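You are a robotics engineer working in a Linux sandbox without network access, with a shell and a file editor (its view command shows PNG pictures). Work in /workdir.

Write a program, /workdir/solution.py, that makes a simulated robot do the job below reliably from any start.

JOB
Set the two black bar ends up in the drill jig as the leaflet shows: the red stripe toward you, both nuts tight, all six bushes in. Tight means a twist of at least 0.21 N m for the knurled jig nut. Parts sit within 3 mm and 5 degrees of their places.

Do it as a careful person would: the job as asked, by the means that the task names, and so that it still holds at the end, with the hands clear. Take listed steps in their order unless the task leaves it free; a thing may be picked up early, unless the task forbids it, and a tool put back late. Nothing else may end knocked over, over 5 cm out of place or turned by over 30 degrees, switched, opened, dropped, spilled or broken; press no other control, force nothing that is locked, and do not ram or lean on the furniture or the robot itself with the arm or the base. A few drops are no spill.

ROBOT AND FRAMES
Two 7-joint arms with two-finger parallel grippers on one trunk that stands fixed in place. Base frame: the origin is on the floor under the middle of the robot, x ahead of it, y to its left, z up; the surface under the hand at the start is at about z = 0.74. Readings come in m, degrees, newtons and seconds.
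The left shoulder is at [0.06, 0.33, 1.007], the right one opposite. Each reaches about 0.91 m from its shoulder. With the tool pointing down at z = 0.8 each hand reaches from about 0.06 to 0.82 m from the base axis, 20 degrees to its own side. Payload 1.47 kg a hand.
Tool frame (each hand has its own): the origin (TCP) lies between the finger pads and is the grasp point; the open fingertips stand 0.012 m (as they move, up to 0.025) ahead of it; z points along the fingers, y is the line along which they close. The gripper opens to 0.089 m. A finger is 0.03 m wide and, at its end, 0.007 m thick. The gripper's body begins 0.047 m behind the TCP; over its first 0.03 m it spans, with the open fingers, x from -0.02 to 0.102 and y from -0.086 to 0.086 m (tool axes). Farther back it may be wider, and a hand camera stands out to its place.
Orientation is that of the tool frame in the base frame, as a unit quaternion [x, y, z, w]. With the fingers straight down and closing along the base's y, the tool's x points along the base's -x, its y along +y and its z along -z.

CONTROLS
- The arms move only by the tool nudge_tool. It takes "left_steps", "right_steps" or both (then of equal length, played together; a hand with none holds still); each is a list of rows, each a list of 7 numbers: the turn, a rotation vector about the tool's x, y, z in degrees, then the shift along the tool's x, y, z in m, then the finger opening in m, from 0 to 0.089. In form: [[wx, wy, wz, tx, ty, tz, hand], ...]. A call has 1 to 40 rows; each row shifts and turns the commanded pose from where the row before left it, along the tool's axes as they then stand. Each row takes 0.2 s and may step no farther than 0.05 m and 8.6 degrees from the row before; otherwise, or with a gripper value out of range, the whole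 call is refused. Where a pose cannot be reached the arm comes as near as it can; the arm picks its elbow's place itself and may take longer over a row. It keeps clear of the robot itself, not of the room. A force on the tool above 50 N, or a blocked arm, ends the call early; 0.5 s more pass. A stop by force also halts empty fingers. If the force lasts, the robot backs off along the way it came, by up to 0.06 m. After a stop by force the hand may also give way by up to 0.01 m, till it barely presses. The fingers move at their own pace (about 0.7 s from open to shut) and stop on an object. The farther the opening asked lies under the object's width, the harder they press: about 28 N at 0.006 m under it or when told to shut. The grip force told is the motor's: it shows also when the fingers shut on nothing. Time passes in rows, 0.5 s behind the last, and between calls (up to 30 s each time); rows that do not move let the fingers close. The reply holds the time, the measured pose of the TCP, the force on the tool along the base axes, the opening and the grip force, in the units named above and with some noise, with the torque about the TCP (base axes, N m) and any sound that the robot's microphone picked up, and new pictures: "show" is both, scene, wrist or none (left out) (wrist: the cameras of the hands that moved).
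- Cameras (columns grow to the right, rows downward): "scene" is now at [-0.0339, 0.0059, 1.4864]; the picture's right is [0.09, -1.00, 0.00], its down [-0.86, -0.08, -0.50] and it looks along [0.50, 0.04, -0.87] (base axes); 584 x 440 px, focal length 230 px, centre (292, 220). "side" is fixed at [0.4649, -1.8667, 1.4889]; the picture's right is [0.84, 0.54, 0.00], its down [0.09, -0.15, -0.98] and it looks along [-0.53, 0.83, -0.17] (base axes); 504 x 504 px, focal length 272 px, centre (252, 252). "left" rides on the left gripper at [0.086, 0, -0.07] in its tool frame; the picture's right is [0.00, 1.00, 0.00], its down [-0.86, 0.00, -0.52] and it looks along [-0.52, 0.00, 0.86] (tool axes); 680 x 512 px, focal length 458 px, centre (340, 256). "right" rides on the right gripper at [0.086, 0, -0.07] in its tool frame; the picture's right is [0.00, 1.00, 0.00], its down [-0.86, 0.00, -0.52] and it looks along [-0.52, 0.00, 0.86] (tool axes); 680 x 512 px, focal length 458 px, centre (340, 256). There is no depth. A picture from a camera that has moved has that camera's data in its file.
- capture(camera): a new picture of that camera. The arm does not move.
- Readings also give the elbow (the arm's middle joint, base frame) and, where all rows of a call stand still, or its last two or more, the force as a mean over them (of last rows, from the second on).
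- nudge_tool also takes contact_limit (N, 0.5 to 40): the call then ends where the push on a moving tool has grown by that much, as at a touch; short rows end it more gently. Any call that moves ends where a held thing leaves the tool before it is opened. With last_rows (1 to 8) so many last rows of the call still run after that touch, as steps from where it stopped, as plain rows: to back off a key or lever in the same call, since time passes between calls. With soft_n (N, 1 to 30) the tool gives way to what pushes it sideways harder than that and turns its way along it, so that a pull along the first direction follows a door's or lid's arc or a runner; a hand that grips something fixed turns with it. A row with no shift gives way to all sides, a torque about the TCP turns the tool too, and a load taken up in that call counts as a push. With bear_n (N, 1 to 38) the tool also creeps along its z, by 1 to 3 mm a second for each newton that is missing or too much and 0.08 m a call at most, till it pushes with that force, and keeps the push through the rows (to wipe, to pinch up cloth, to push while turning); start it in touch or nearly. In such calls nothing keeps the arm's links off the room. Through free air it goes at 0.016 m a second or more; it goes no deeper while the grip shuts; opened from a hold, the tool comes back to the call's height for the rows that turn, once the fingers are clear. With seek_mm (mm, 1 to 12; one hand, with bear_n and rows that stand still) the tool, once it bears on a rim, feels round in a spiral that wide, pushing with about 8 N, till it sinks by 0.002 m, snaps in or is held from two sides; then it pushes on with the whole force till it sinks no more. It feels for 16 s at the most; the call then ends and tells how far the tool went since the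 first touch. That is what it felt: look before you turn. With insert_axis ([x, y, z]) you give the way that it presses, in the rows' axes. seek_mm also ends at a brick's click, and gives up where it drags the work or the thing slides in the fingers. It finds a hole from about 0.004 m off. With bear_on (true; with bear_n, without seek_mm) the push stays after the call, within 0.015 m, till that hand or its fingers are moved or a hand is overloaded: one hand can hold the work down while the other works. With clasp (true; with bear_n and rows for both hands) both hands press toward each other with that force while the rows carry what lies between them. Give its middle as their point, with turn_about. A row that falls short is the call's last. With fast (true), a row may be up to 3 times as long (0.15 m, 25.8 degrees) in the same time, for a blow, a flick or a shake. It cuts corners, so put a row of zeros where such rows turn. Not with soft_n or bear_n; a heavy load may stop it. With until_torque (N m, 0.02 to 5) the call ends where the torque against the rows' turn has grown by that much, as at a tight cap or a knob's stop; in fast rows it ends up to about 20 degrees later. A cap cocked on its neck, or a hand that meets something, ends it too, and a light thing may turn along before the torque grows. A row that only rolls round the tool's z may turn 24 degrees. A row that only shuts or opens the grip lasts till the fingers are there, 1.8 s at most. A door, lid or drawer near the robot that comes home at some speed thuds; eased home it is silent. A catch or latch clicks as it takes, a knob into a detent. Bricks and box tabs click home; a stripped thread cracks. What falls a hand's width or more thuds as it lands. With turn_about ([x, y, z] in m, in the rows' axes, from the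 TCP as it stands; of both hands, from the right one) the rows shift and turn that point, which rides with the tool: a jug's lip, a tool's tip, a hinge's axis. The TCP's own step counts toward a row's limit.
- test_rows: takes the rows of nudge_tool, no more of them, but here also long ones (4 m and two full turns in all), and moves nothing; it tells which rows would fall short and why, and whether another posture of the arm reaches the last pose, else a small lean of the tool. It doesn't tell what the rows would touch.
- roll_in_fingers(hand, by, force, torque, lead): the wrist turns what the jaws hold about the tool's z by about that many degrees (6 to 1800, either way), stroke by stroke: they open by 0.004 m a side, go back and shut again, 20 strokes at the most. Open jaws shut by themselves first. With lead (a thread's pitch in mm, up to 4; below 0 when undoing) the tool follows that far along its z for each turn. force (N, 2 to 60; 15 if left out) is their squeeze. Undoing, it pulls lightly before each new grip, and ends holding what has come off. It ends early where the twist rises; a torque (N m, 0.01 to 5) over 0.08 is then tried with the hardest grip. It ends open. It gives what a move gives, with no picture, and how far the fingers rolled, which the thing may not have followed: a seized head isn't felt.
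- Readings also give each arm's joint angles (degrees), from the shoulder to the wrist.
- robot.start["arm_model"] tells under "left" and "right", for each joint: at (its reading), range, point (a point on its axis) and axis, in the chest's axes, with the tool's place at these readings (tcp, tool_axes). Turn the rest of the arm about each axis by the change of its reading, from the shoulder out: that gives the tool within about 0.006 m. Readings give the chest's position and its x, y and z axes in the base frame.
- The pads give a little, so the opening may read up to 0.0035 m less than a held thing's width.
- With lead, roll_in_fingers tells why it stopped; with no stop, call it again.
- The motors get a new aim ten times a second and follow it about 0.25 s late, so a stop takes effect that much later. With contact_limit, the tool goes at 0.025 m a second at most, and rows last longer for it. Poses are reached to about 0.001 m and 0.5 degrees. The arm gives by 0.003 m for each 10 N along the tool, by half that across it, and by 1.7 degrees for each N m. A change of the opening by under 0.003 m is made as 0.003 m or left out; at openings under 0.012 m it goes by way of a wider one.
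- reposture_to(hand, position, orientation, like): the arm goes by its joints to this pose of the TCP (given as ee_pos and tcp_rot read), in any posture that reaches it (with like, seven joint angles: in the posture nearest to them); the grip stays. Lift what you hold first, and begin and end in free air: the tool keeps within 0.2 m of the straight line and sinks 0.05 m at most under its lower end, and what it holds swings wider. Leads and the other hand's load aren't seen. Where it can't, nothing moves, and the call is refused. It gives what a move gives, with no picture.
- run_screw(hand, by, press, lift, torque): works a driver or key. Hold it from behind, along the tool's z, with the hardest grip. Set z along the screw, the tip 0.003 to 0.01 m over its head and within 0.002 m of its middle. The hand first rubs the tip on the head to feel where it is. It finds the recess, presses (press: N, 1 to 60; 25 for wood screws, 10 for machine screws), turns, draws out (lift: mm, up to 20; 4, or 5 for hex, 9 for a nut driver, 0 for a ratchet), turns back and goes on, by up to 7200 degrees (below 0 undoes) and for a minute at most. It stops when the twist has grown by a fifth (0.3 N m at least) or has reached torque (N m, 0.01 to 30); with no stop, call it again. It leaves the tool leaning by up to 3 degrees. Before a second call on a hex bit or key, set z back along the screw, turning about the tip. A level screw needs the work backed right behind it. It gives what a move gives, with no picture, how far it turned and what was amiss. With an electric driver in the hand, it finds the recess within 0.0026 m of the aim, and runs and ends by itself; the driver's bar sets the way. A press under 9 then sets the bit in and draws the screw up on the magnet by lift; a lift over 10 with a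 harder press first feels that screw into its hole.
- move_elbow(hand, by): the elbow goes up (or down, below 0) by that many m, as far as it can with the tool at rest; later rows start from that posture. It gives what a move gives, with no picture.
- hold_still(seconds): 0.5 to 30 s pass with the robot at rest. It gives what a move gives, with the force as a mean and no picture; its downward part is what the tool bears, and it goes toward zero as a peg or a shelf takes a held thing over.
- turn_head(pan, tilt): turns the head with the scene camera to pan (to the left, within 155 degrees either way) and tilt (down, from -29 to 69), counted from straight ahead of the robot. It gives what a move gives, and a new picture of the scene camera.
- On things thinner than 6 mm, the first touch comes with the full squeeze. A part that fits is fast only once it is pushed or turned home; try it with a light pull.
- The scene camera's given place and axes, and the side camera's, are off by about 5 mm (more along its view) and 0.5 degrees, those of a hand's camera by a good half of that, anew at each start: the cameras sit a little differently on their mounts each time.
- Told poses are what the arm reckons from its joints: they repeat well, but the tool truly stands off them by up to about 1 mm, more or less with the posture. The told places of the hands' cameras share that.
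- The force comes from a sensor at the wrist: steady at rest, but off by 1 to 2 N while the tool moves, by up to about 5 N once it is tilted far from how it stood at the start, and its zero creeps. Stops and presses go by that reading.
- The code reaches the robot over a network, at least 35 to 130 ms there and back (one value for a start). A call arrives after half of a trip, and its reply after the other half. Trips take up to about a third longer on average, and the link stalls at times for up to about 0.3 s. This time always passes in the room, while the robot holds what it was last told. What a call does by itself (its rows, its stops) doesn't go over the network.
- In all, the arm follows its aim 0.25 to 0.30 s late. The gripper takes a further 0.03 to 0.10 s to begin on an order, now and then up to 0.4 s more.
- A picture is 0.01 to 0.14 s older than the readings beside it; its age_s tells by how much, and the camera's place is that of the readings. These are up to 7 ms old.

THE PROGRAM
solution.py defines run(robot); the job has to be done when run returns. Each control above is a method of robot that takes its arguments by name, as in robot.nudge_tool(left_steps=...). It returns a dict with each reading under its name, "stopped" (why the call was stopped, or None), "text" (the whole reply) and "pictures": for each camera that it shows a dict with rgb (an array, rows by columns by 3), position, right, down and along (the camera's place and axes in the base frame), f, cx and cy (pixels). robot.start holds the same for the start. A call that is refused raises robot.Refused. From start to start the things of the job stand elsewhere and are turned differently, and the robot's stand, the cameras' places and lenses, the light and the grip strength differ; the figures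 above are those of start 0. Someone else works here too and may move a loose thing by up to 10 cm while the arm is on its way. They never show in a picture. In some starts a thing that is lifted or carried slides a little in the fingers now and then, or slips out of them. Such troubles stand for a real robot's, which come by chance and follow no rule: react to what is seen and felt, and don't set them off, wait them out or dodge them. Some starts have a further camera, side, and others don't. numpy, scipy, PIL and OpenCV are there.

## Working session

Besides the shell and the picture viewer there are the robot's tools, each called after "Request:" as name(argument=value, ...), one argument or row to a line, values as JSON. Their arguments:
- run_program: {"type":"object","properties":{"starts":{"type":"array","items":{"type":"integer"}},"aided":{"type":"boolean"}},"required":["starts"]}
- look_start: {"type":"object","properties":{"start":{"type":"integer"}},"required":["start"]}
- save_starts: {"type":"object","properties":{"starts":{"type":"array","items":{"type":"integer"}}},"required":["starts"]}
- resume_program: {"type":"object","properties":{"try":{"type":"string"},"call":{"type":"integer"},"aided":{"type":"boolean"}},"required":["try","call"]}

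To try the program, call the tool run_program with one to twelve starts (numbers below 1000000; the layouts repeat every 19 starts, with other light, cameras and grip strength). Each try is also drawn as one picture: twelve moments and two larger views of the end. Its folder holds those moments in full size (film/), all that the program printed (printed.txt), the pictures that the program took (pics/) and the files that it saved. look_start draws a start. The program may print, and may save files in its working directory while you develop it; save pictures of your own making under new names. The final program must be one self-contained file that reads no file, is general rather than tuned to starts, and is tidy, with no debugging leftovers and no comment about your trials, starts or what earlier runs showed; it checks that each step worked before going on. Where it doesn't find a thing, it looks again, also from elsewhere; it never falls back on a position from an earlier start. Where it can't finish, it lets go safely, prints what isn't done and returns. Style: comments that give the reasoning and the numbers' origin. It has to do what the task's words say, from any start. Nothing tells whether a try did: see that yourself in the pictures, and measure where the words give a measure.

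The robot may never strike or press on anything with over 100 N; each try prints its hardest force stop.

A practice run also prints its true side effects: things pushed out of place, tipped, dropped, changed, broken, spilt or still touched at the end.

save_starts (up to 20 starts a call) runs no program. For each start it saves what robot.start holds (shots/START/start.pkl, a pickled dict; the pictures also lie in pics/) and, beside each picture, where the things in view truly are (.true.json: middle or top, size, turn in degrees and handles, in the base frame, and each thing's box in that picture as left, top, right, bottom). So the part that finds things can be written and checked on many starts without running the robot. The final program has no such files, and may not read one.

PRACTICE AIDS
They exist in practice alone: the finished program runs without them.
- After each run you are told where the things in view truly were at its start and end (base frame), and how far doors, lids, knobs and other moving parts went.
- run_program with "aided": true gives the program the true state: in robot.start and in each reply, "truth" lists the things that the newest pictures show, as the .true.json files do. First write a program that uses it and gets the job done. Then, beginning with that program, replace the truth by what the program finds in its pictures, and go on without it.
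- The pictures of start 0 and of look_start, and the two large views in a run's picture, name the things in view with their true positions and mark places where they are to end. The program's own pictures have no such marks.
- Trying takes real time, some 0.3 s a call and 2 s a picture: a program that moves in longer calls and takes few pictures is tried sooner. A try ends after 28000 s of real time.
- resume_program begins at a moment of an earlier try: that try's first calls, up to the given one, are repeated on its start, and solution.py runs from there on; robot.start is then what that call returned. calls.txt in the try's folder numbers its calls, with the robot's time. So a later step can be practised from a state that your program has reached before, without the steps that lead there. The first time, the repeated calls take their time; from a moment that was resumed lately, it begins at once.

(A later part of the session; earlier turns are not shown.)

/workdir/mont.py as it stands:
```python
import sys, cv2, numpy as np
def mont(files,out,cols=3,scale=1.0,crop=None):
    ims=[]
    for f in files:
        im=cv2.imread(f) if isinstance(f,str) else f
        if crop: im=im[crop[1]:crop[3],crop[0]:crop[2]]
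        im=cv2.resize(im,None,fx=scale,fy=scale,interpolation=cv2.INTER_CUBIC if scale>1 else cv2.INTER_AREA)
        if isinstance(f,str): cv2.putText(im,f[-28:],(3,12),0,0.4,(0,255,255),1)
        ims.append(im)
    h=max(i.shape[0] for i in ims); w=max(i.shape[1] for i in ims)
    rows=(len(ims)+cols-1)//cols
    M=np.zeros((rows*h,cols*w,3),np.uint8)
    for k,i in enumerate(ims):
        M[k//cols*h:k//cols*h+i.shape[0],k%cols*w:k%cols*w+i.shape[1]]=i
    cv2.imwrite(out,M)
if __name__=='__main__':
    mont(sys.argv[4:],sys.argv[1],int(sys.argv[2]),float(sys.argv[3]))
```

View /workdir/v/a.png

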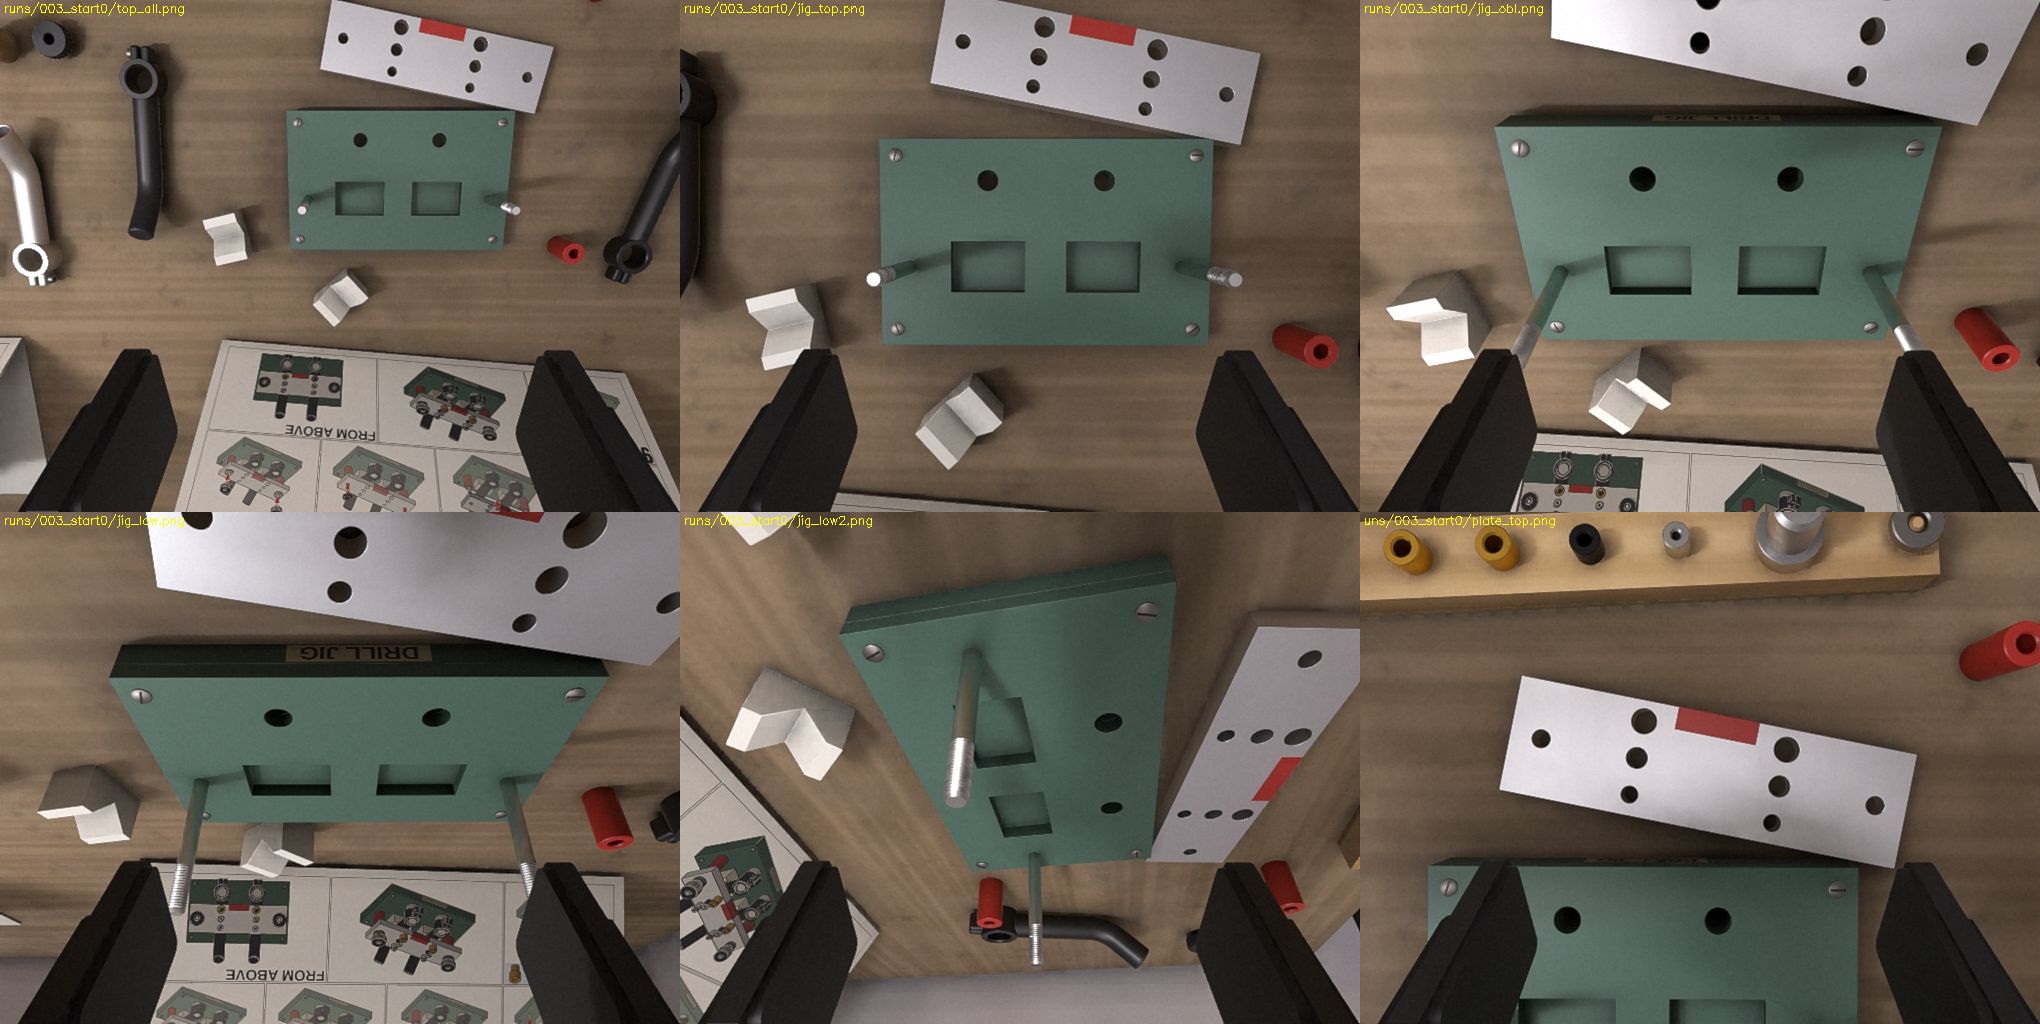

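View /workdir/v/b.png

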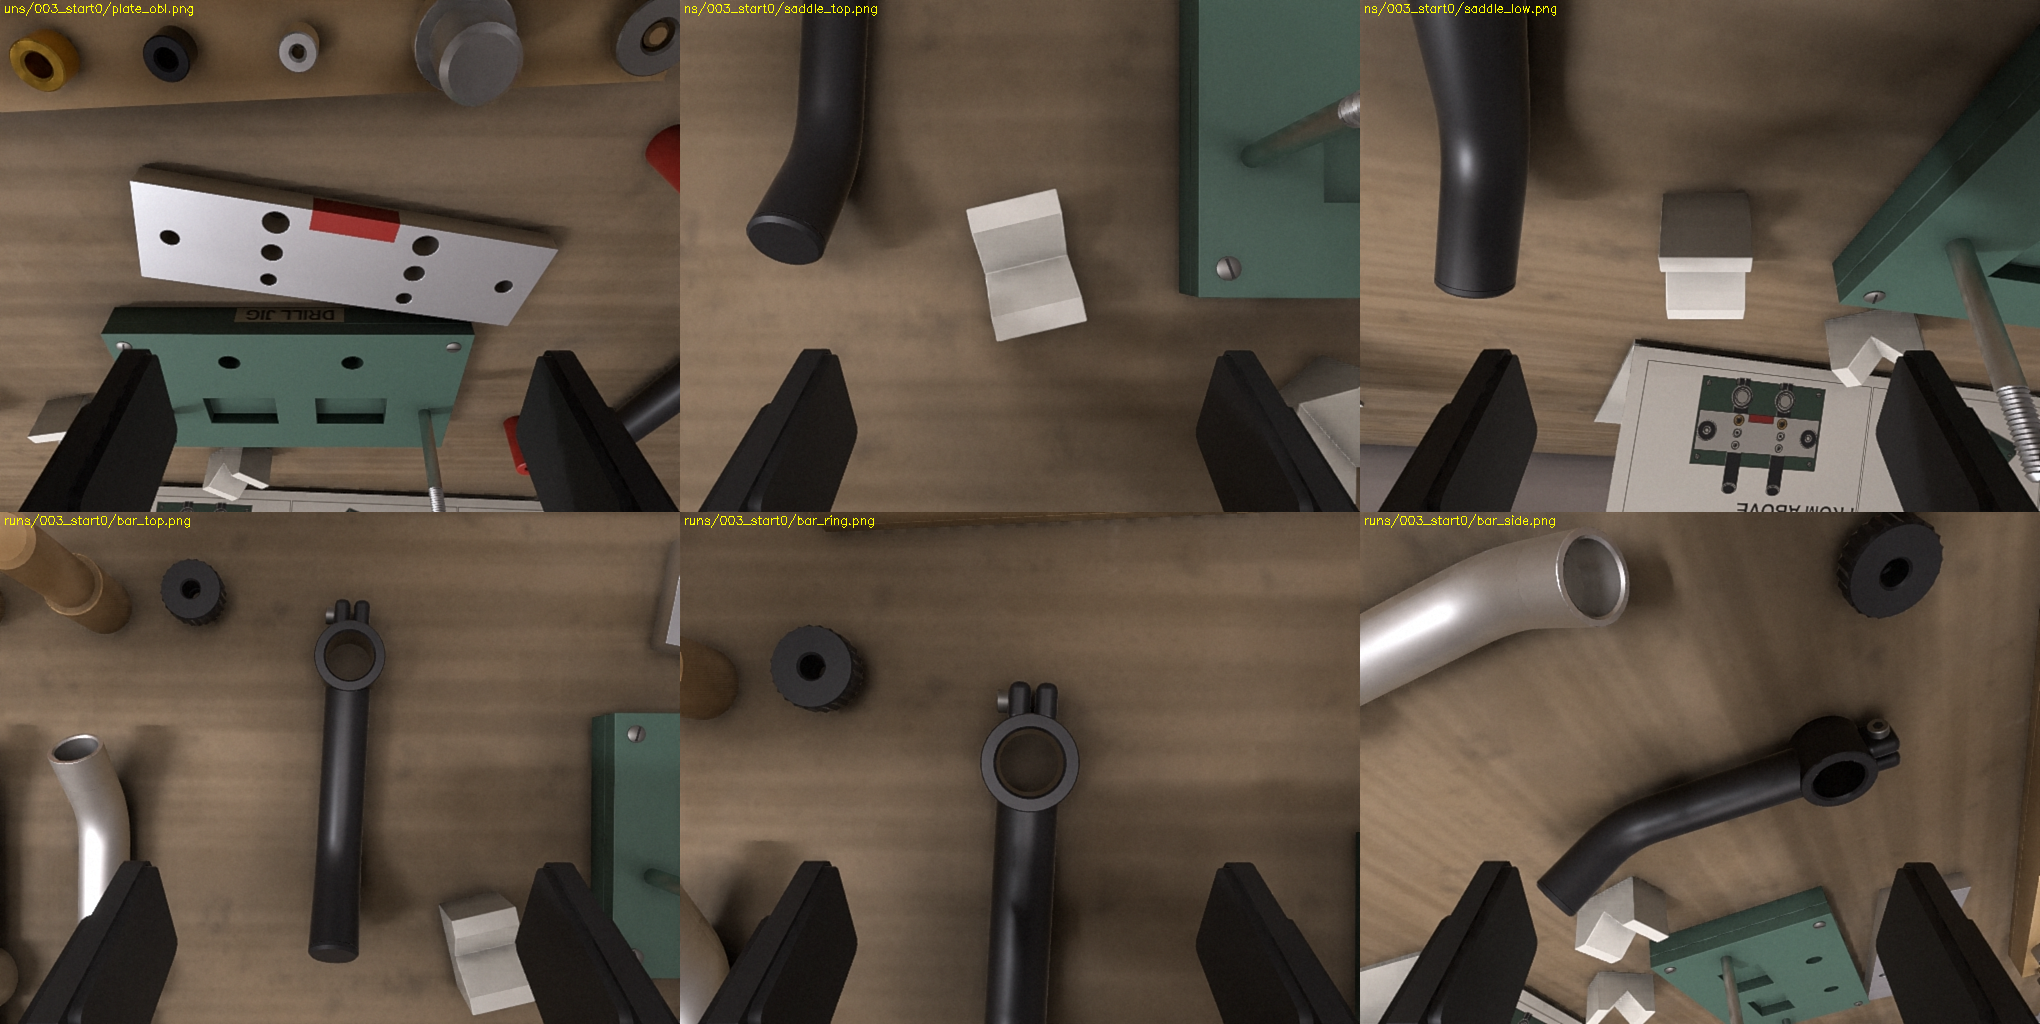

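View /workdir/v/c.png

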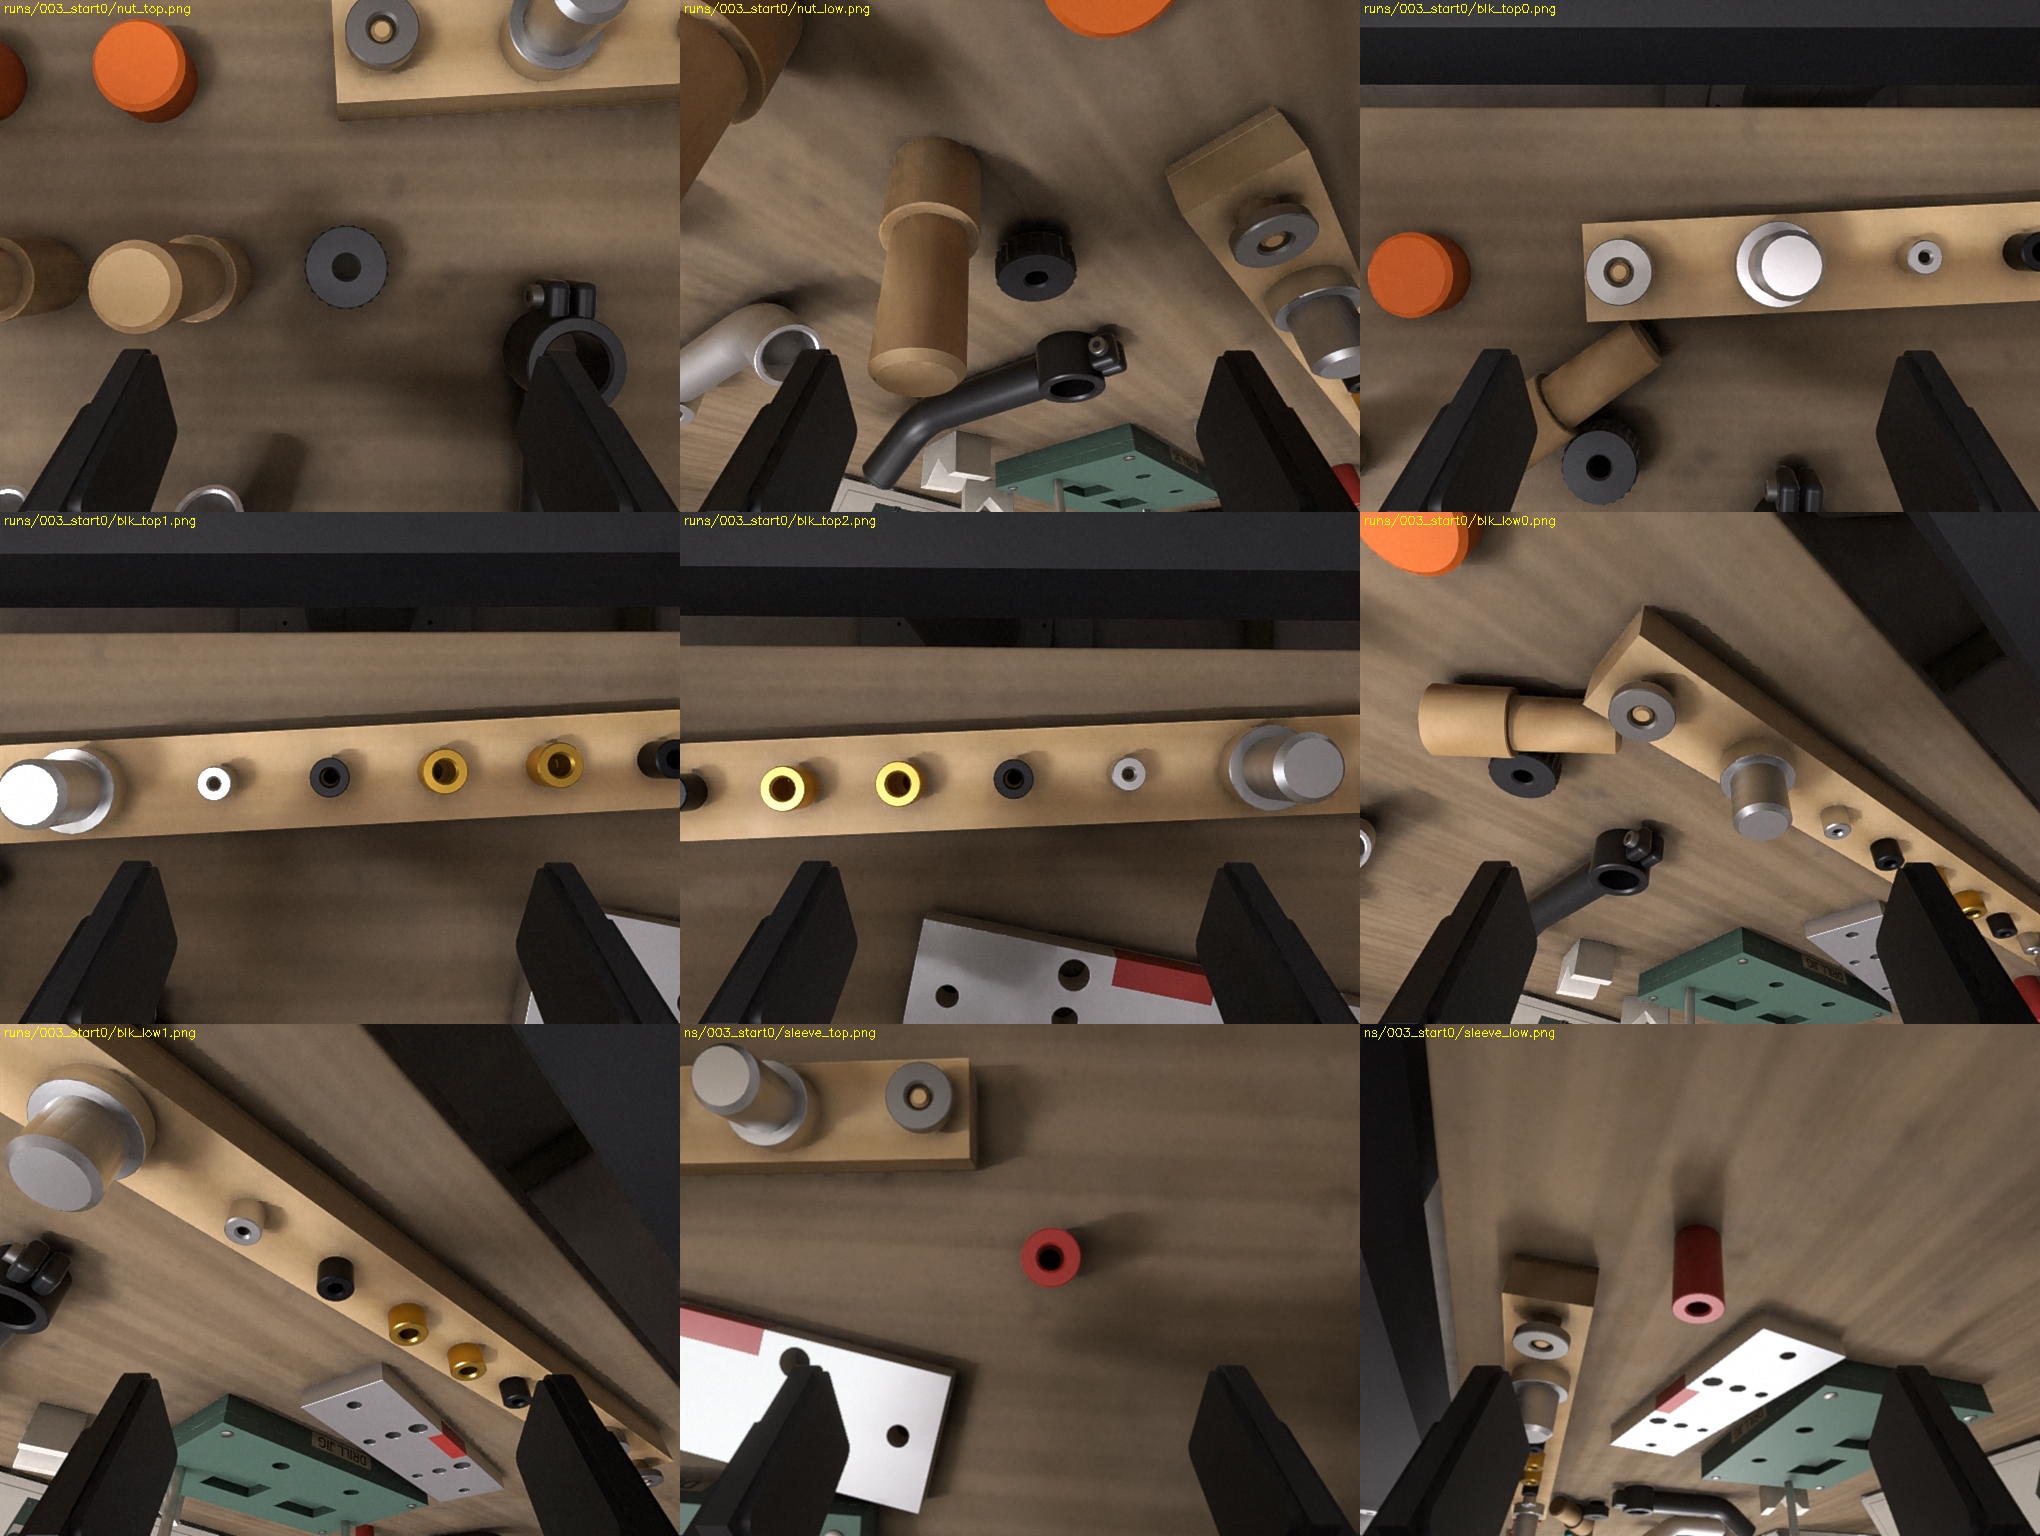

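View /workdir/runs/003_start0/film.png

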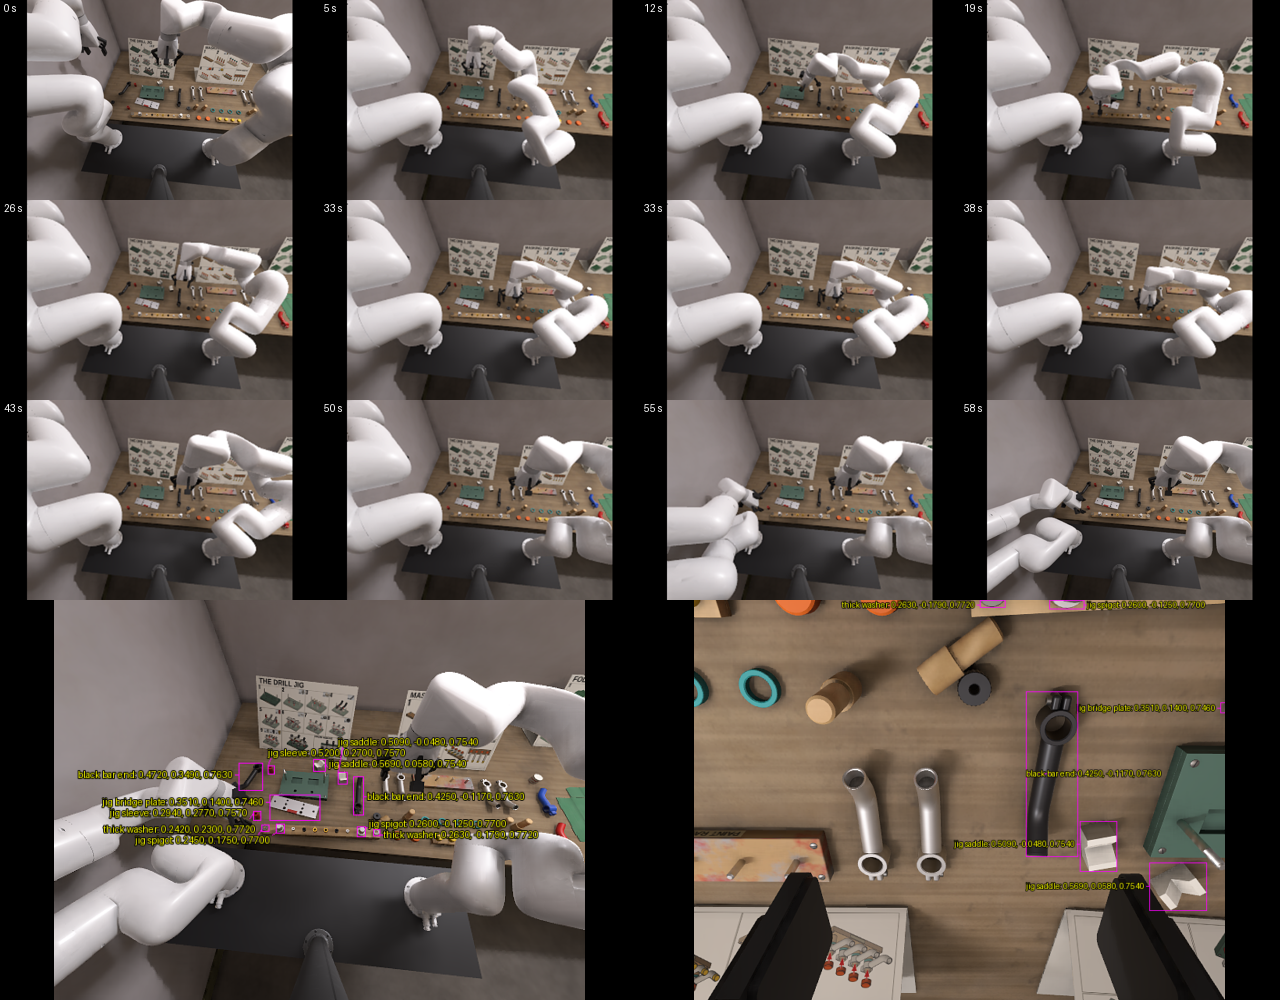

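```bash
cd /workdir
cat > geo.py <<'E'
import numpy as np,pickle
def load(n,d='runs/003_start0/'): return pickle.load(open(d+n+'.pkl','rb'))
def ray(p,u,v): 
    return p['along']+p['right']*(u+.5-p['cx'])/p['f']+p['down']*(v+.5-p['cy'])/p['f']
def onz(p,u,v,z):
    r=ray(p,u,v); return p['position']+r*(z-p['position'][2])/r[2]
def tri(obs):
    A=np.zeros((3,3));b=np.zeros(3)
    for p,u,v in obs:
        r=ray(p,u,v); r/=np.linalg.norm(r); M=np.eye(3)-np.outer(r,r); A+=M;b+=M@p['position']
    return np.linalg.solve(A,b)
E
python3 -c "
from geo import *
np.set_printoptions(precision=4,suppress=True)
a,b,c,d,e=[load(n) for n in 'top_all jig_top jig_obl jig_low jig_low2'.split()]
print('corner FR',tri([(a,287,111),(b,880-680,139),(c,1495-1360,127),(d,110,677-512),(e,1175-680,582-512)]))
print('corner FL',tri([(a,516,111),(b,1214-680,140),(c,1941-1360,127),(d,609,677-512)]))
print('corner BR',tri([(a,291,248),(b,883-680,344),(e,840-680,634-512)]))
print('hole R',tri([(a,360,140),(b,987-680,180),(c,1642-1360,179),(d,278,717-512),(e,1108-680,722-512)]))
print('hole L',tri([(a,439,140),(b,1104-680,180),(c,1790-1360,179),(d,436,717-512),(e,1111-680,808-512)]))
print('stud R',tri([(a,302,210),(b,873-680,279),(e,956-680,801-512)]))
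print('stud L',tri([(a,516,210),(b,1235-680,280),(e,1036-680,963-512)]))
for u,v in [(951,241),(1025,241),(952,292),(1024,292),(1066,241),(1141,241),(1139,292),(896,155),(1197,155),(897,328),(1192,329)]: print(onz(b,u-680,v,0.758))
print(b['truth'][:2])
"
```

```text
corner FR [0.397  0.0127 0.7613]
corner FL [0.3985 0.2132 0.7599]
corner BR [0.5214 0.0131 0.7595]
hole R [0.4215 0.0768 0.7618]
hole L [0.4216 0.1469 0.7622]
stud R [0.4734 0.0305 0.8321]
stud L [0.4735 0.1939 0.832 ]
[0.4591 0.0542 0.758 ]
[0.4592 0.0994 0.758 ]
[0.4905 0.0545 0.758 ]
[0.4905 0.0988 0.758 ]
[0.4592 0.1244 0.758 ]
[0.4592 0.1702 0.758 ]
[0.4905 0.1695 0.758 ]
[0.4072 0.0215 0.758 ]
[0.4072 0.2033 0.758 ]
[0.5128 0.0204 0.758 ]
[0.5135 0.2026 0.758 ]
[{'name': 'jig bridge plate', 'centre': [0.351, 0.14, 0.746], 'size': [0.194, 0.056, 0.012], 'yaw': -101.0, 'tilt': 0, 'foot_top_z': [0.74, 0.752]}, {'name': 'jig spigot', 'centre': [0.245, 0.175, 0.77], 'size': [0.03, 0.03, 0.048], 'yaw': -87.0, 'tilt': 0, 'foot_top_z': [0.746, 0.794]}]
```

```bash
cd /workdir; cat > dev.py <<'E'
"""development version of the edge fitter (free geometry)"""
import numpy as np, cv2, pickle
from scipy.spatial.transform import Rotation as Rot
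from scipy.optimize import least_squares
np.set_printoptions(precision=4,suppress=True,linewidth=160)
class Shot:
    def __init__(s,pic):
        s.rgb=pic['rgb'].astype(np.float32)
        M=np.array([pic['right'],pic['down'],pic['along']]).T
        U,_,V=np.linalg.svd(M); s.R0=U@V; s.p0=np.array(pic['position'],float)
        s.f=pic['f']; s.c=np.array([pic['cx']-.5,pic['cy']-.5]); s.mount(np.zeros(6))
        s.img=cv2.GaussianBlur(s.rgb,(0,0),0.7)
    def mount(s,k):
        s.R=s.R0@Rot.from_rotvec(k[:3]).as_matrix(); s.p=s.p0+s.R0@k[3:6]
    def project(s,P):
        c=(P-s.p)@s.R
        return c[...,:2]/c[...,2:]*s.f+s.c
def circle(c,r,n=40,a0=0,a1=360):
    a=np.radians(np.linspace(a0,a1,n,endpoint=False)); N=np.c_[np.cos(a),np.sin(a),0*a]
    return np.array(c)+r*N, np.c_[-np.sin(a),np.cos(a),0*a]
def line(a,b,n=20):
    a=np.array(a,float);b=np.array(b,float); t=np.linspace(.08,.92,n)[:,None]
    return a+(b-a)*t, np.tile((b-a)/np.linalg.norm(b-a),(n,1))
def rect(c,hx,hy,n=20):
    c=np.array(c,float); k=[c+[sx*hx,sy*hy,0] for sx,sy in[(1,1),(-1,1),(-1,-1),(1,-1)]]
    return cat([line(k[i],k[(i+1)%4],n) for i in range(4)])
def sides(a,b,r,eye,n=10):
    a=np.array(a,float);b=np.array(b,float); t=(b-a)/np.linalg.norm(b-a)
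    e=eye-a; e=e-t*(e@t); d=np.linalg.norm(e); e/=d; w=np.cross(t,e); c=r/d; s=np.sqrt(1-c*c)
    return cat([line(a+r*(c*e+g*s*w),b+r*(c*e+g*s*w),n) for g in(1,-1)])
def cat(L): return np.vstack([l[0] for l in L]),np.vstack([l[1] for l in L])
def search(s,P,T,rng):
    uv=s.project(P); t=s.project(P+T*1e-4)-uv; t/=np.linalg.norm(t,axis=1)[:,None]+1e-12
    n=np.c_[-t[:,1],t[:,0]]; d=np.arange(-rng-1,rng+1.01,.5)
    prof=0
    for o in(-1,0,1):
        q=(uv[:,None]+n[:,None]*d[None,:,None]+o*t[:,None]).astype(np.float32)
        prof=prof+cv2.remap(s.img,q[...,0],q[...,1],cv2.INTER_CUBIC,borderMode=cv2.BORDER_REPLICATE)/3
    g=np.linalg.norm(prof[:,2:]-prof[:,:-2],axis=2); d=d[1:-1]
    pk=(g[:,1:-1]>=g[:,2:])&(g[:,1:-1]>=g[:,:-2])
    sc=np.where(pk,np.sqrt(g[:,1:-1])*np.exp(-.5*(d[1:-1]/rng)**2*2),0); i=sc.argmax(1)+1; k=np.arange(len(P))
    a,b,c=g[k,i-1],g[k,i],g[k,i+1]
    off=d[i]+.25*(a-c)/np.minimum(a-2*b+c,-1e-6)
    H,W=s.rgb.shape[:2]
    ok=(sc.max(1)>0)&(b>3)&(uv[:,0]>3)&(uv[:,0]<W-4)&(uv[:,1]>3)&(uv[:,1]<H-4)&(((P-s.p)@s.R)[:,2]>.02)
    return uv+n*off[:,None],n,ok
def fit(shots,model,x0,free,rngs=(8,5,3,2,2),verbose=True):
    """model(x,i,shot)->P,T in base frame (and mounts the shot)"""
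    x=dict(x0)
    for rng in rngs:
        M=[search(s,*model(x,i,s),rng) for i,s in enumerate(shots)]
        def res(v):
            y=dict(x); y.update(zip(free,v)); out=[]
            for i,(s,(q,n,ok)) in enumerate(zip(shots,M)):
                P,_=model(y,i,s); out.append(((s.project(P[ok])-q[ok])*n[ok]).sum(1))
            return np.concatenate(out)
        r=least_squares(res,[x[k] for k in free],loss='cauchy',f_scale=max(.3,rng/8),x_scale='jac',diff_step=None,max_nfev=15)
        x.update(zip(free,r.x))
    f=r.fun
    if verbose: print('n',len(f),'median |r| %.3f'%np.median(abs(f)),'in0.5 %.2f'%np.mean(abs(f)<.5))
    return x
def draw(s,P,z=3,pad=25):
    uv=s.project(P); H,W=s.rgb.shape[:2]
    lo=np.clip(uv.min(0)-pad,0,[W-10,H-10]).astype(int); hi=np.clip(uv.max(0)+pad,10,[W,H]).astype(int)
    im=s.rgb[lo[1]:hi[1],lo[0]:hi[0],::-1]; im=(255*(im/255)**.7).astype(np.uint8)
    im=cv2.resize(im,None,fx=z,fy=z,interpolation=cv2.INTER_CUBIC)
    for u,v in (uv-lo+.5)*z-.5: cv2.circle(im,(int(round(u)),int(round(v))),1,(0,255,0),-1)
    return im
def place(PT,x,y,z,yaw,pitch=0):
    R=Rot.from_euler('ZY',[yaw,pitch],degrees=True).as_matrix(); return PT[0]@R.T+[x,y,z],PT[1]@R.T
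def eye_in(s,x,y,z,yaw,pitch=0):
    R=Rot.from_euler('ZY',[yaw,pitch],degrees=True).as_matrix(); return (s.p-[x,y,z])@R
def load(n,d='runs/003_start0/'): return Shot(pickle.load(open(d+n+'.pkl','rb')))
E
cat > m_jig.py <<'E'
from dev import *
from mont import mont
shots=[load(n) for n in 'top_all jig_top jig_obl jig_low jig_low2 plate_top plate_obl saddle_top'.split()]
x0=dict(x=459.5,y=112,z=760,yaw=0,hx=62,hy=100,ox=-38,oy=35,orad=6.2,px=14,py=35,phx=15.5,phy=22.5,sx=14,sy=82,sz=70,sr=4,st=3.6,k0=0,k1=0,k2=0,k3=0,k4=0,k5=0)
for i in range(len(shots)):
    for a in 'xyz': x0[f'd{a}{i}']=0
def model(x,i,s):
    s.mount(np.array([x[f'k{j}'] for j in range(6)])*1e-3)
    s.p=s.p+np.array([x[f'd{a}{i}'] for a in 'xyz'])*1e-3
    pose=(x['x']/1e3,x['y']/1e3,x['z']/1e3,x['yaw']); eye=eye_in(s,*pose)*1e3
    L=[rect([0,0,0],x['hx'],x['hy'],30)]
    for g in(1,-1):
        L+=[circle([x['ox'],g*x['oy'],0],x['orad']),rect([x['px'],g*x['py'],0],x['phx'],x['phy'],10),circle([x['sx'],g*x['sy'],x['sz']],x['st'],20),
           sides([x['sx'],g*x['sy'],5],[x['sx'],g*x['sy'],45],x['sr'],eye)]
    P,T=cat(L); return place((P/1e3,T),*pose)
K=[f'k{j}' for j in range(6)]
x=fit(shots,model,x0,['x','y','yaw']+K,(14,10,6,4))
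print({k:round(v,2) for k,v in x.items() if k[0]!='d'})
x=fit(shots,model,x,['x','y','yaw']+K+'hx hy ox oy orad px py phx phy sx sy sz sr st'.split(),(4,3,2,2))
print({k:round(float(v),2) for k,v in x.items() if k[0]!='d'})
x['oy']=35.
x=fit(shots,model,x,['yaw']+K[:3]+'hx hy ox orad px py phx phy sx sy sz sr st'.split()+[f'd{a}{i}' for i in range(8) for a in 'xyz'],(3,2,2))
print({k:round(float(v),2) for k,v in x.items()})
pickle.dump(x,open('cal003.pkl','wb'))
mont([draw(s,model(x,i,s)[0],2) for i,s in enumerate(shots) if i in(1,4)],'v/a.png',2,1)
E
time python3 m_jig.py
```

```text
n 2250 median |r| 0.275 in0.5 0.70
{'x': np.float64(457.82), 'y': np.float64(110.27), 'z': 760, 'yaw': np.float64(0.16), 'hx': 62, 'hy': 100, 'ox': -38, 'oy': 35, 'orad': 6.2, 'px': 14, 'py': 35, 'phx': 15.5, 'phy': 22.5, 'sx': 14, 'sy': 82, 'sz': 70, 'sr': 4, 'st': 3.6, 'k0': np.float64(3.37), 'k1': np.float64(-2.35), 'k2': np.float64(-4.1), 'k3': np.float64(-0.79), 'k4': np.float64(-1.75), 'k5': np.float64(0.27)}
n 2224 median |r| 0.191 in0.5 0.86
{'x': 457.43, 'y': 110.29, 'z': 760.0, 'yaw': 0.09, 'hx': 62.25, 'hy': 99.74, 'ox': -37.4, 'oy': 34.97, 'orad': 6.16, 'px': 14.39, 'py': 34.94, 'phx': 15.47, 'phy': 22.39, 'sx': 14.47, 'sy': 81.83, 'sz': 70.72, 'sr': 3.95, 'st': 3.06, 'k0': 3.5, 'k1': -2.2, 'k2': -3.21, 'k3': -0.82, 'k4': -1.7, 'k5': 0.83}
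n 2226 median |r| 0.113 in0.5 0.96
{'x': 457.43, 'y': 110.29, 'z': 760.0, 'yaw': 0.01, 'hx': 62.37, 'hy': 99.79, 'ox': -37.45, 'oy': 35.0, 'orad': 6.18, 'px': 14.42, 'py': 34.96, 'phx': 15.5, 'phy': 22.43, 'sx': 14.44, 'sy': 81.92, 'sz': 70.75, 'sr': 3.97, 'st': 3.01, 'k0': 1.42, 'k1': -1.65, 'k2': -1.85, 'k3': -0.82, 'k4': -1.7, 'k5': 0.83, 'dx0': -1.01, 'dy0': -0.36, 'dz0': -0.6, 'dx1': -0.6, 'dy1': -0.04, 'dz1': 0.39, 'dx2': -0.61, 'dy2': -0.23, 'dz2': 0.2, 'dx3': -0.15, 'dy3': -0.15, 'dz3': -0.45, 'dx4': 0.01, 'dy4': -0.46, 'dz4': -0.15, 'dx5': -0.62, 'dy5': 0.47, 'dz5': 0.23, 'dx6': -0.57, 'dy6': -0.17, 'dz6': -0.41, 'dx7': -0.8, 'dy7': 0.2, 'dz7': -0.67}
real	0m9.165s
user	0m14.370s
sys	0m0.153s
```

View /workdir/v/a.png

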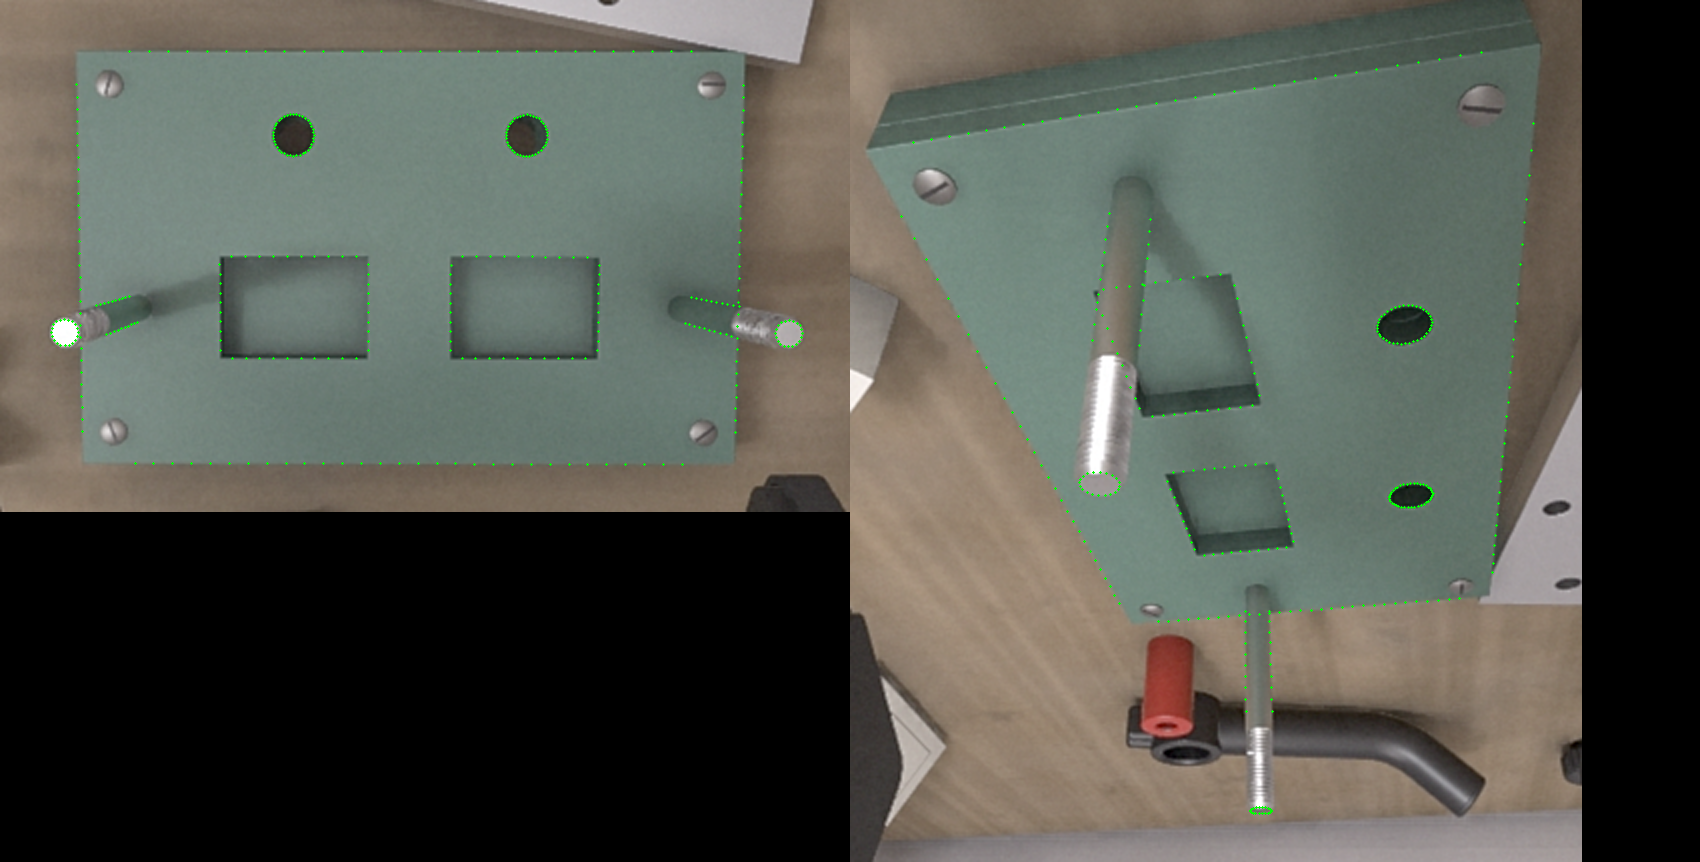

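```bash
cd /workdir; cat > m_parts.py <<'E'
from dev import *
from mont import mont
K=np.array([3.5,-2.2,-3.2,-0.82,-1.7,0.83])*1e-3
def run(names,geom,x0,stages,show,z=3,pitch=False):
    shots=[load(n) for n in names.split()]
    for s in shots: s.mount(K)
    def model(x,i,s):
        pose=(x['x']/1e3,x['y']/1e3,x['z']/1e3,x.get('yaw',0),x.get('pitch',0)); eye=eye_in(s,*pose)*1e3
        P,T=cat(geom(x,eye)); return place((P/1e3,T),*pose)
    x=x0
    for free,r in stages: x=fit(shots,model,x,free.split(),r)
    print({k:round(float(v),2) for k,v in x.items()})
    return [draw(shots[i],model(x,i,shots[i])[0],z) for i in show]
ims=[]
if __name__=='__main__':
  def plate(x,e):
    L=[rect([0,0,0],x['hx'],x['hy'],30),line([-28+x['sw'],-x['sl'],0],[-28+x['sw'],x['sl'],0])]
    for g in(1,-1): L+=[circle([0,g*x['sy'],0],x['sr']),circle([x['x1'],g*x['by'],0],x['r1']),circle([x['x2'],g*x['by'],0],x['r2']),circle([x['x3'],g*x['by'],0],x['r3']),line([-28,g*x['sl'],0],[-28+x['sw'],g*x['sl'],0],5)]
    return L
  run('top_all jig_top plate_top plate_obl jig_low2',plate,dict(x=351,y=140,z=752,yaw=-11,hx=28,hy=97,sy=82,sr=4.5,by=35,x1=-18,x2=0,x3=18,r1=6.2,r2=5.2,r3=4.2,sw=10,sl=20),[('x y z yaw',(6,4,3)),('x y z yaw hx hy sy sr by x1 x2 x3 r1 r2 r3 sw sl',(3,2,2))],[])
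  def saddle(x,e):
    h=x['h'];L=[]
    for g in(1,-1):
        L+=[line([g*x['hx'],-15,h],[g*x['hx'],15,h],12),line([g*x['v'],-15,h],[g*x['v'],15,h],12)]
        for q in(1,-1): L+=[line([g*x['hx'],q*x['hy'],h],[g*x['v'],q*x['hy'],h],4),line([0,q*x['hy'],x['vb']],[g*x['v'],q*x['hy'],h],10)]
    return L
  ims+=run('saddle_top jig_top jig_obl jig_low jig_low2 saddle_low',saddle,dict(x=509,y=-48,z=740,yaw=13,hx=22,hy=15,h=28,v=14,vb=14),[('x y yaw',(5,3)),('x y yaw hx hy h v vb',(3,2,2))],[0,4],4)
  def ring(x,e): return [circle([0,0,x['h']],x['ro']),circle([0,0,x['h']],x['ri'],24)]
  ims+=run('nut_top nut_low bar_top bar_ring bar_side',ring,dict(x=337,y=-191,z=740,h=17,ro=14.3,ri=4.8),[('x y',(5,3)),('x y h ro ri',(3,2,2))],[0,1],4)
  run('jig_top jig_obl jig_low top_all',ring,dict(x=520,y=270,z=740,h=35,ro=10,ri=4.5),[('x y',(5,3)),('x y h ro ri',(3,2,2))],[0],4)
  ims+=run('blk_top0 blk_low0 nut_top nut_low',ring,dict(x=263,y=-179,z=740,h=35,ro=11.5,ri=5),[('x y',(5,3)),('x y h ro ri',(3,2,2))],[0,3],4)
  for y,xx,r,ri in[(-75,258,6,2.5),(-35,256,7,3),(5,254,8,4)]:
    run('blk_top1 blk_low0 blk_low1 blk_top0',ring,dict(x=xx,y=y,z=740,h=33,ro=r,ri=ri),[('x y',(5,3)),('x y h ro ri',(3,2,2))],[0],4)
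  def spig(x,e): return [circle([0,0,x['h']],x['rt']),circle([0,0,x['hc']],x['rc']),sides([0,0,x['hc']+2],[0,0,x['h']-3],x['r'],e)]
  ims+=run('blk_top0 blk_top1 blk_low0 blk_low1',spig,dict(x=260,y=-125,z=740,h=54,rt=9,hc=30,rc=15,r=11),[('x y',(5,3)),('x y h rt hc rc r',(4,3,2,2))],[2,3],4)
  def blk(x,e): return [rect([0,0,x['h']],x['hx'],x['hy'],150)]
  run('blk_top0 blk_top1 blk_top2 blk_low0 blk_low1 plate_top plate_obl nut_top',blk,dict(x=252,y=25,z=740,yaw=3,h=22,hx=18,hy=220),[('x y yaw h',(5,3)),('x y yaw h hx hy',(4,3,2,2))],[],4)
  def bar(x,e):
    zc=x['zc'];a=np.radians(x['a']);d=np.array([np.cos(a),0,np.sin(a)]);k=np.array([x['k'],0,zc]); end=k+d*x['l']
    P,T=circle([0,0,0],x['re'],20); M=np.array([[-d[2],0,d[0]],[0,1,0],d])
    return [circle([0,0,x['h']],x['ro']),circle([0,0,x['h']],x['ri']),sides([20,0,zc],[x['k']-15,0,zc],x['r'],e,25),sides(k+d*12,end-d*3,x['r'],e,12),(P@M+end,T@M)]
  ims+=run('bar_top bar_ring bar_side nut_low top_all saddle_top saddle_low',bar,dict(x=369,y=-114,z=740,yaw=-3,pitch=1,h=24,ro=16.5,ri=11.3,zc=12,k=95,a=32,l=45,r=11,re=10),[('x y yaw',(8,5,3)),('x y yaw h zc k a l',(8,6,4)),('x y yaw pitch h ro ri zc k a l r re',(4,3,2,2))],[0,2,3,5],2)
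  mont(ims,'v/a.png',4,0.7)
E
time python3 m_parts.py
```

```text
n 2330 median |r| 0.289 in0.5 0.71
n 2330 median |r| 0.286 in0.5 0.71
{'x': 351.15, 'y': 140.01, 'z': 752.13, 'yaw': -10.93, 'hx': 28.0, 'hy': 97.0, 'sy': 82.0, 'sr': 4.5, 'by': 35.0, 'x1': -18.0, 'x2': 0.0, 'x3': 18.0, 'r1': 6.2, 'r2': 5.2, 'r3': 4.2, 'sw': 10.0, 'sl': 20.0}
n 517 median |r| 0.309 in0.5 0.67
n 510 median |r| 0.301 in0.5 0.75
{'x': 509.05, 'y': -47.88, 'z': 740.0, 'yaw': 13.49, 'hx': 21.98, 'hy': 14.95, 'h': 27.99, 'v': 13.76, 'vb': 13.76}
n 319 median |r| 0.763 in0.5 0.38
n 312 median |r| 0.429 in0.5 0.56
{'x': 337.15, 'y': -190.85, 'z': 740.0, 'h': 16.81, 'ro': 14.03, 'ri': 5.04}
n 256 median |r| 0.430 in0.5 0.59
n 256 median |r| 0.305 in0.5 0.78
{'x': 519.66, 'y': 269.63, 'z': 740.0, 'h': 34.24, 'ro': 9.94, 'ri': 4.24}
n 245 median |r| 0.815 in0.5 0.31
n 244 median |r| 0.506 in0.5 0.50
{'x': 263.14, 'y': -179.71, 'z': 740.0, 'h': 34.67, 'ro': 11.27, 'ri': 4.99}
n 256 median |r| 0.741 in0.5 0.36
n 252 median |r| 0.274 in0.5 0.65
{'x': 258.03, 'y': -74.64, 'z': 740.0, 'h': 32.44, 'ro': 5.6, 'ri': 2.61}
n 206 median |r| 0.594 in0.5 0.46
n 205 median |r| 0.510 in0.5 0.49
{'x': 255.74, 'y': -34.4, 'z': 740.0, 'h': 32.2, 'ro': 6.81, 'ri': 3.14}
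n 143 median |r| 0.837 in0.5 0.34
n 135 median |r| 0.540 in0.5 0.49
{'x': 253.52, 'y': 5.0, 'z': 740.0, 'h': 32.8, 'ro': 7.77, 'ri': 4.23}
n 368 median |r| 0.745 in0.5 0.36
n 370 median |r| 0.425 in0.5 0.56
{'x': 260.53, 'y': -124.24, 'z': 740.0, 'h': 53.7, 'rt': 8.91, 'hc': 31.64, 'rc': 14.67, 'r': 10.91}
n 1829 median |r| 0.409 in0.5 0.61
n 1801 median |r| 0.199 in0.5 0.74
{'x': 252.82, 'y': 25.08, 'z': 740.0, 'yaw': 2.98, 'h': 21.23, 'hx': 18.14, 'hy': 220.22}
n 901 median |r| 0.670 in0.5 0.35
n 945 median |r| 0.591 in0.5 0.43
n 931 median |r| 0.392 in0.5 0.58
{'x': 369.51, 'y': -114.62, 'z': 740.0, 'yaw': -2.8, 'pitch': 1.66, 'h': 23.8, 'ro': 16.04, 'ri': 12.09, 'zc': 12.82, 'k': 98.23, 'a': 40.66, 'l': 45.38, 'r': 10.88, 're': 9.73}
real	0m6.387s
user	0m8.775s
sys	0m0.151s
```

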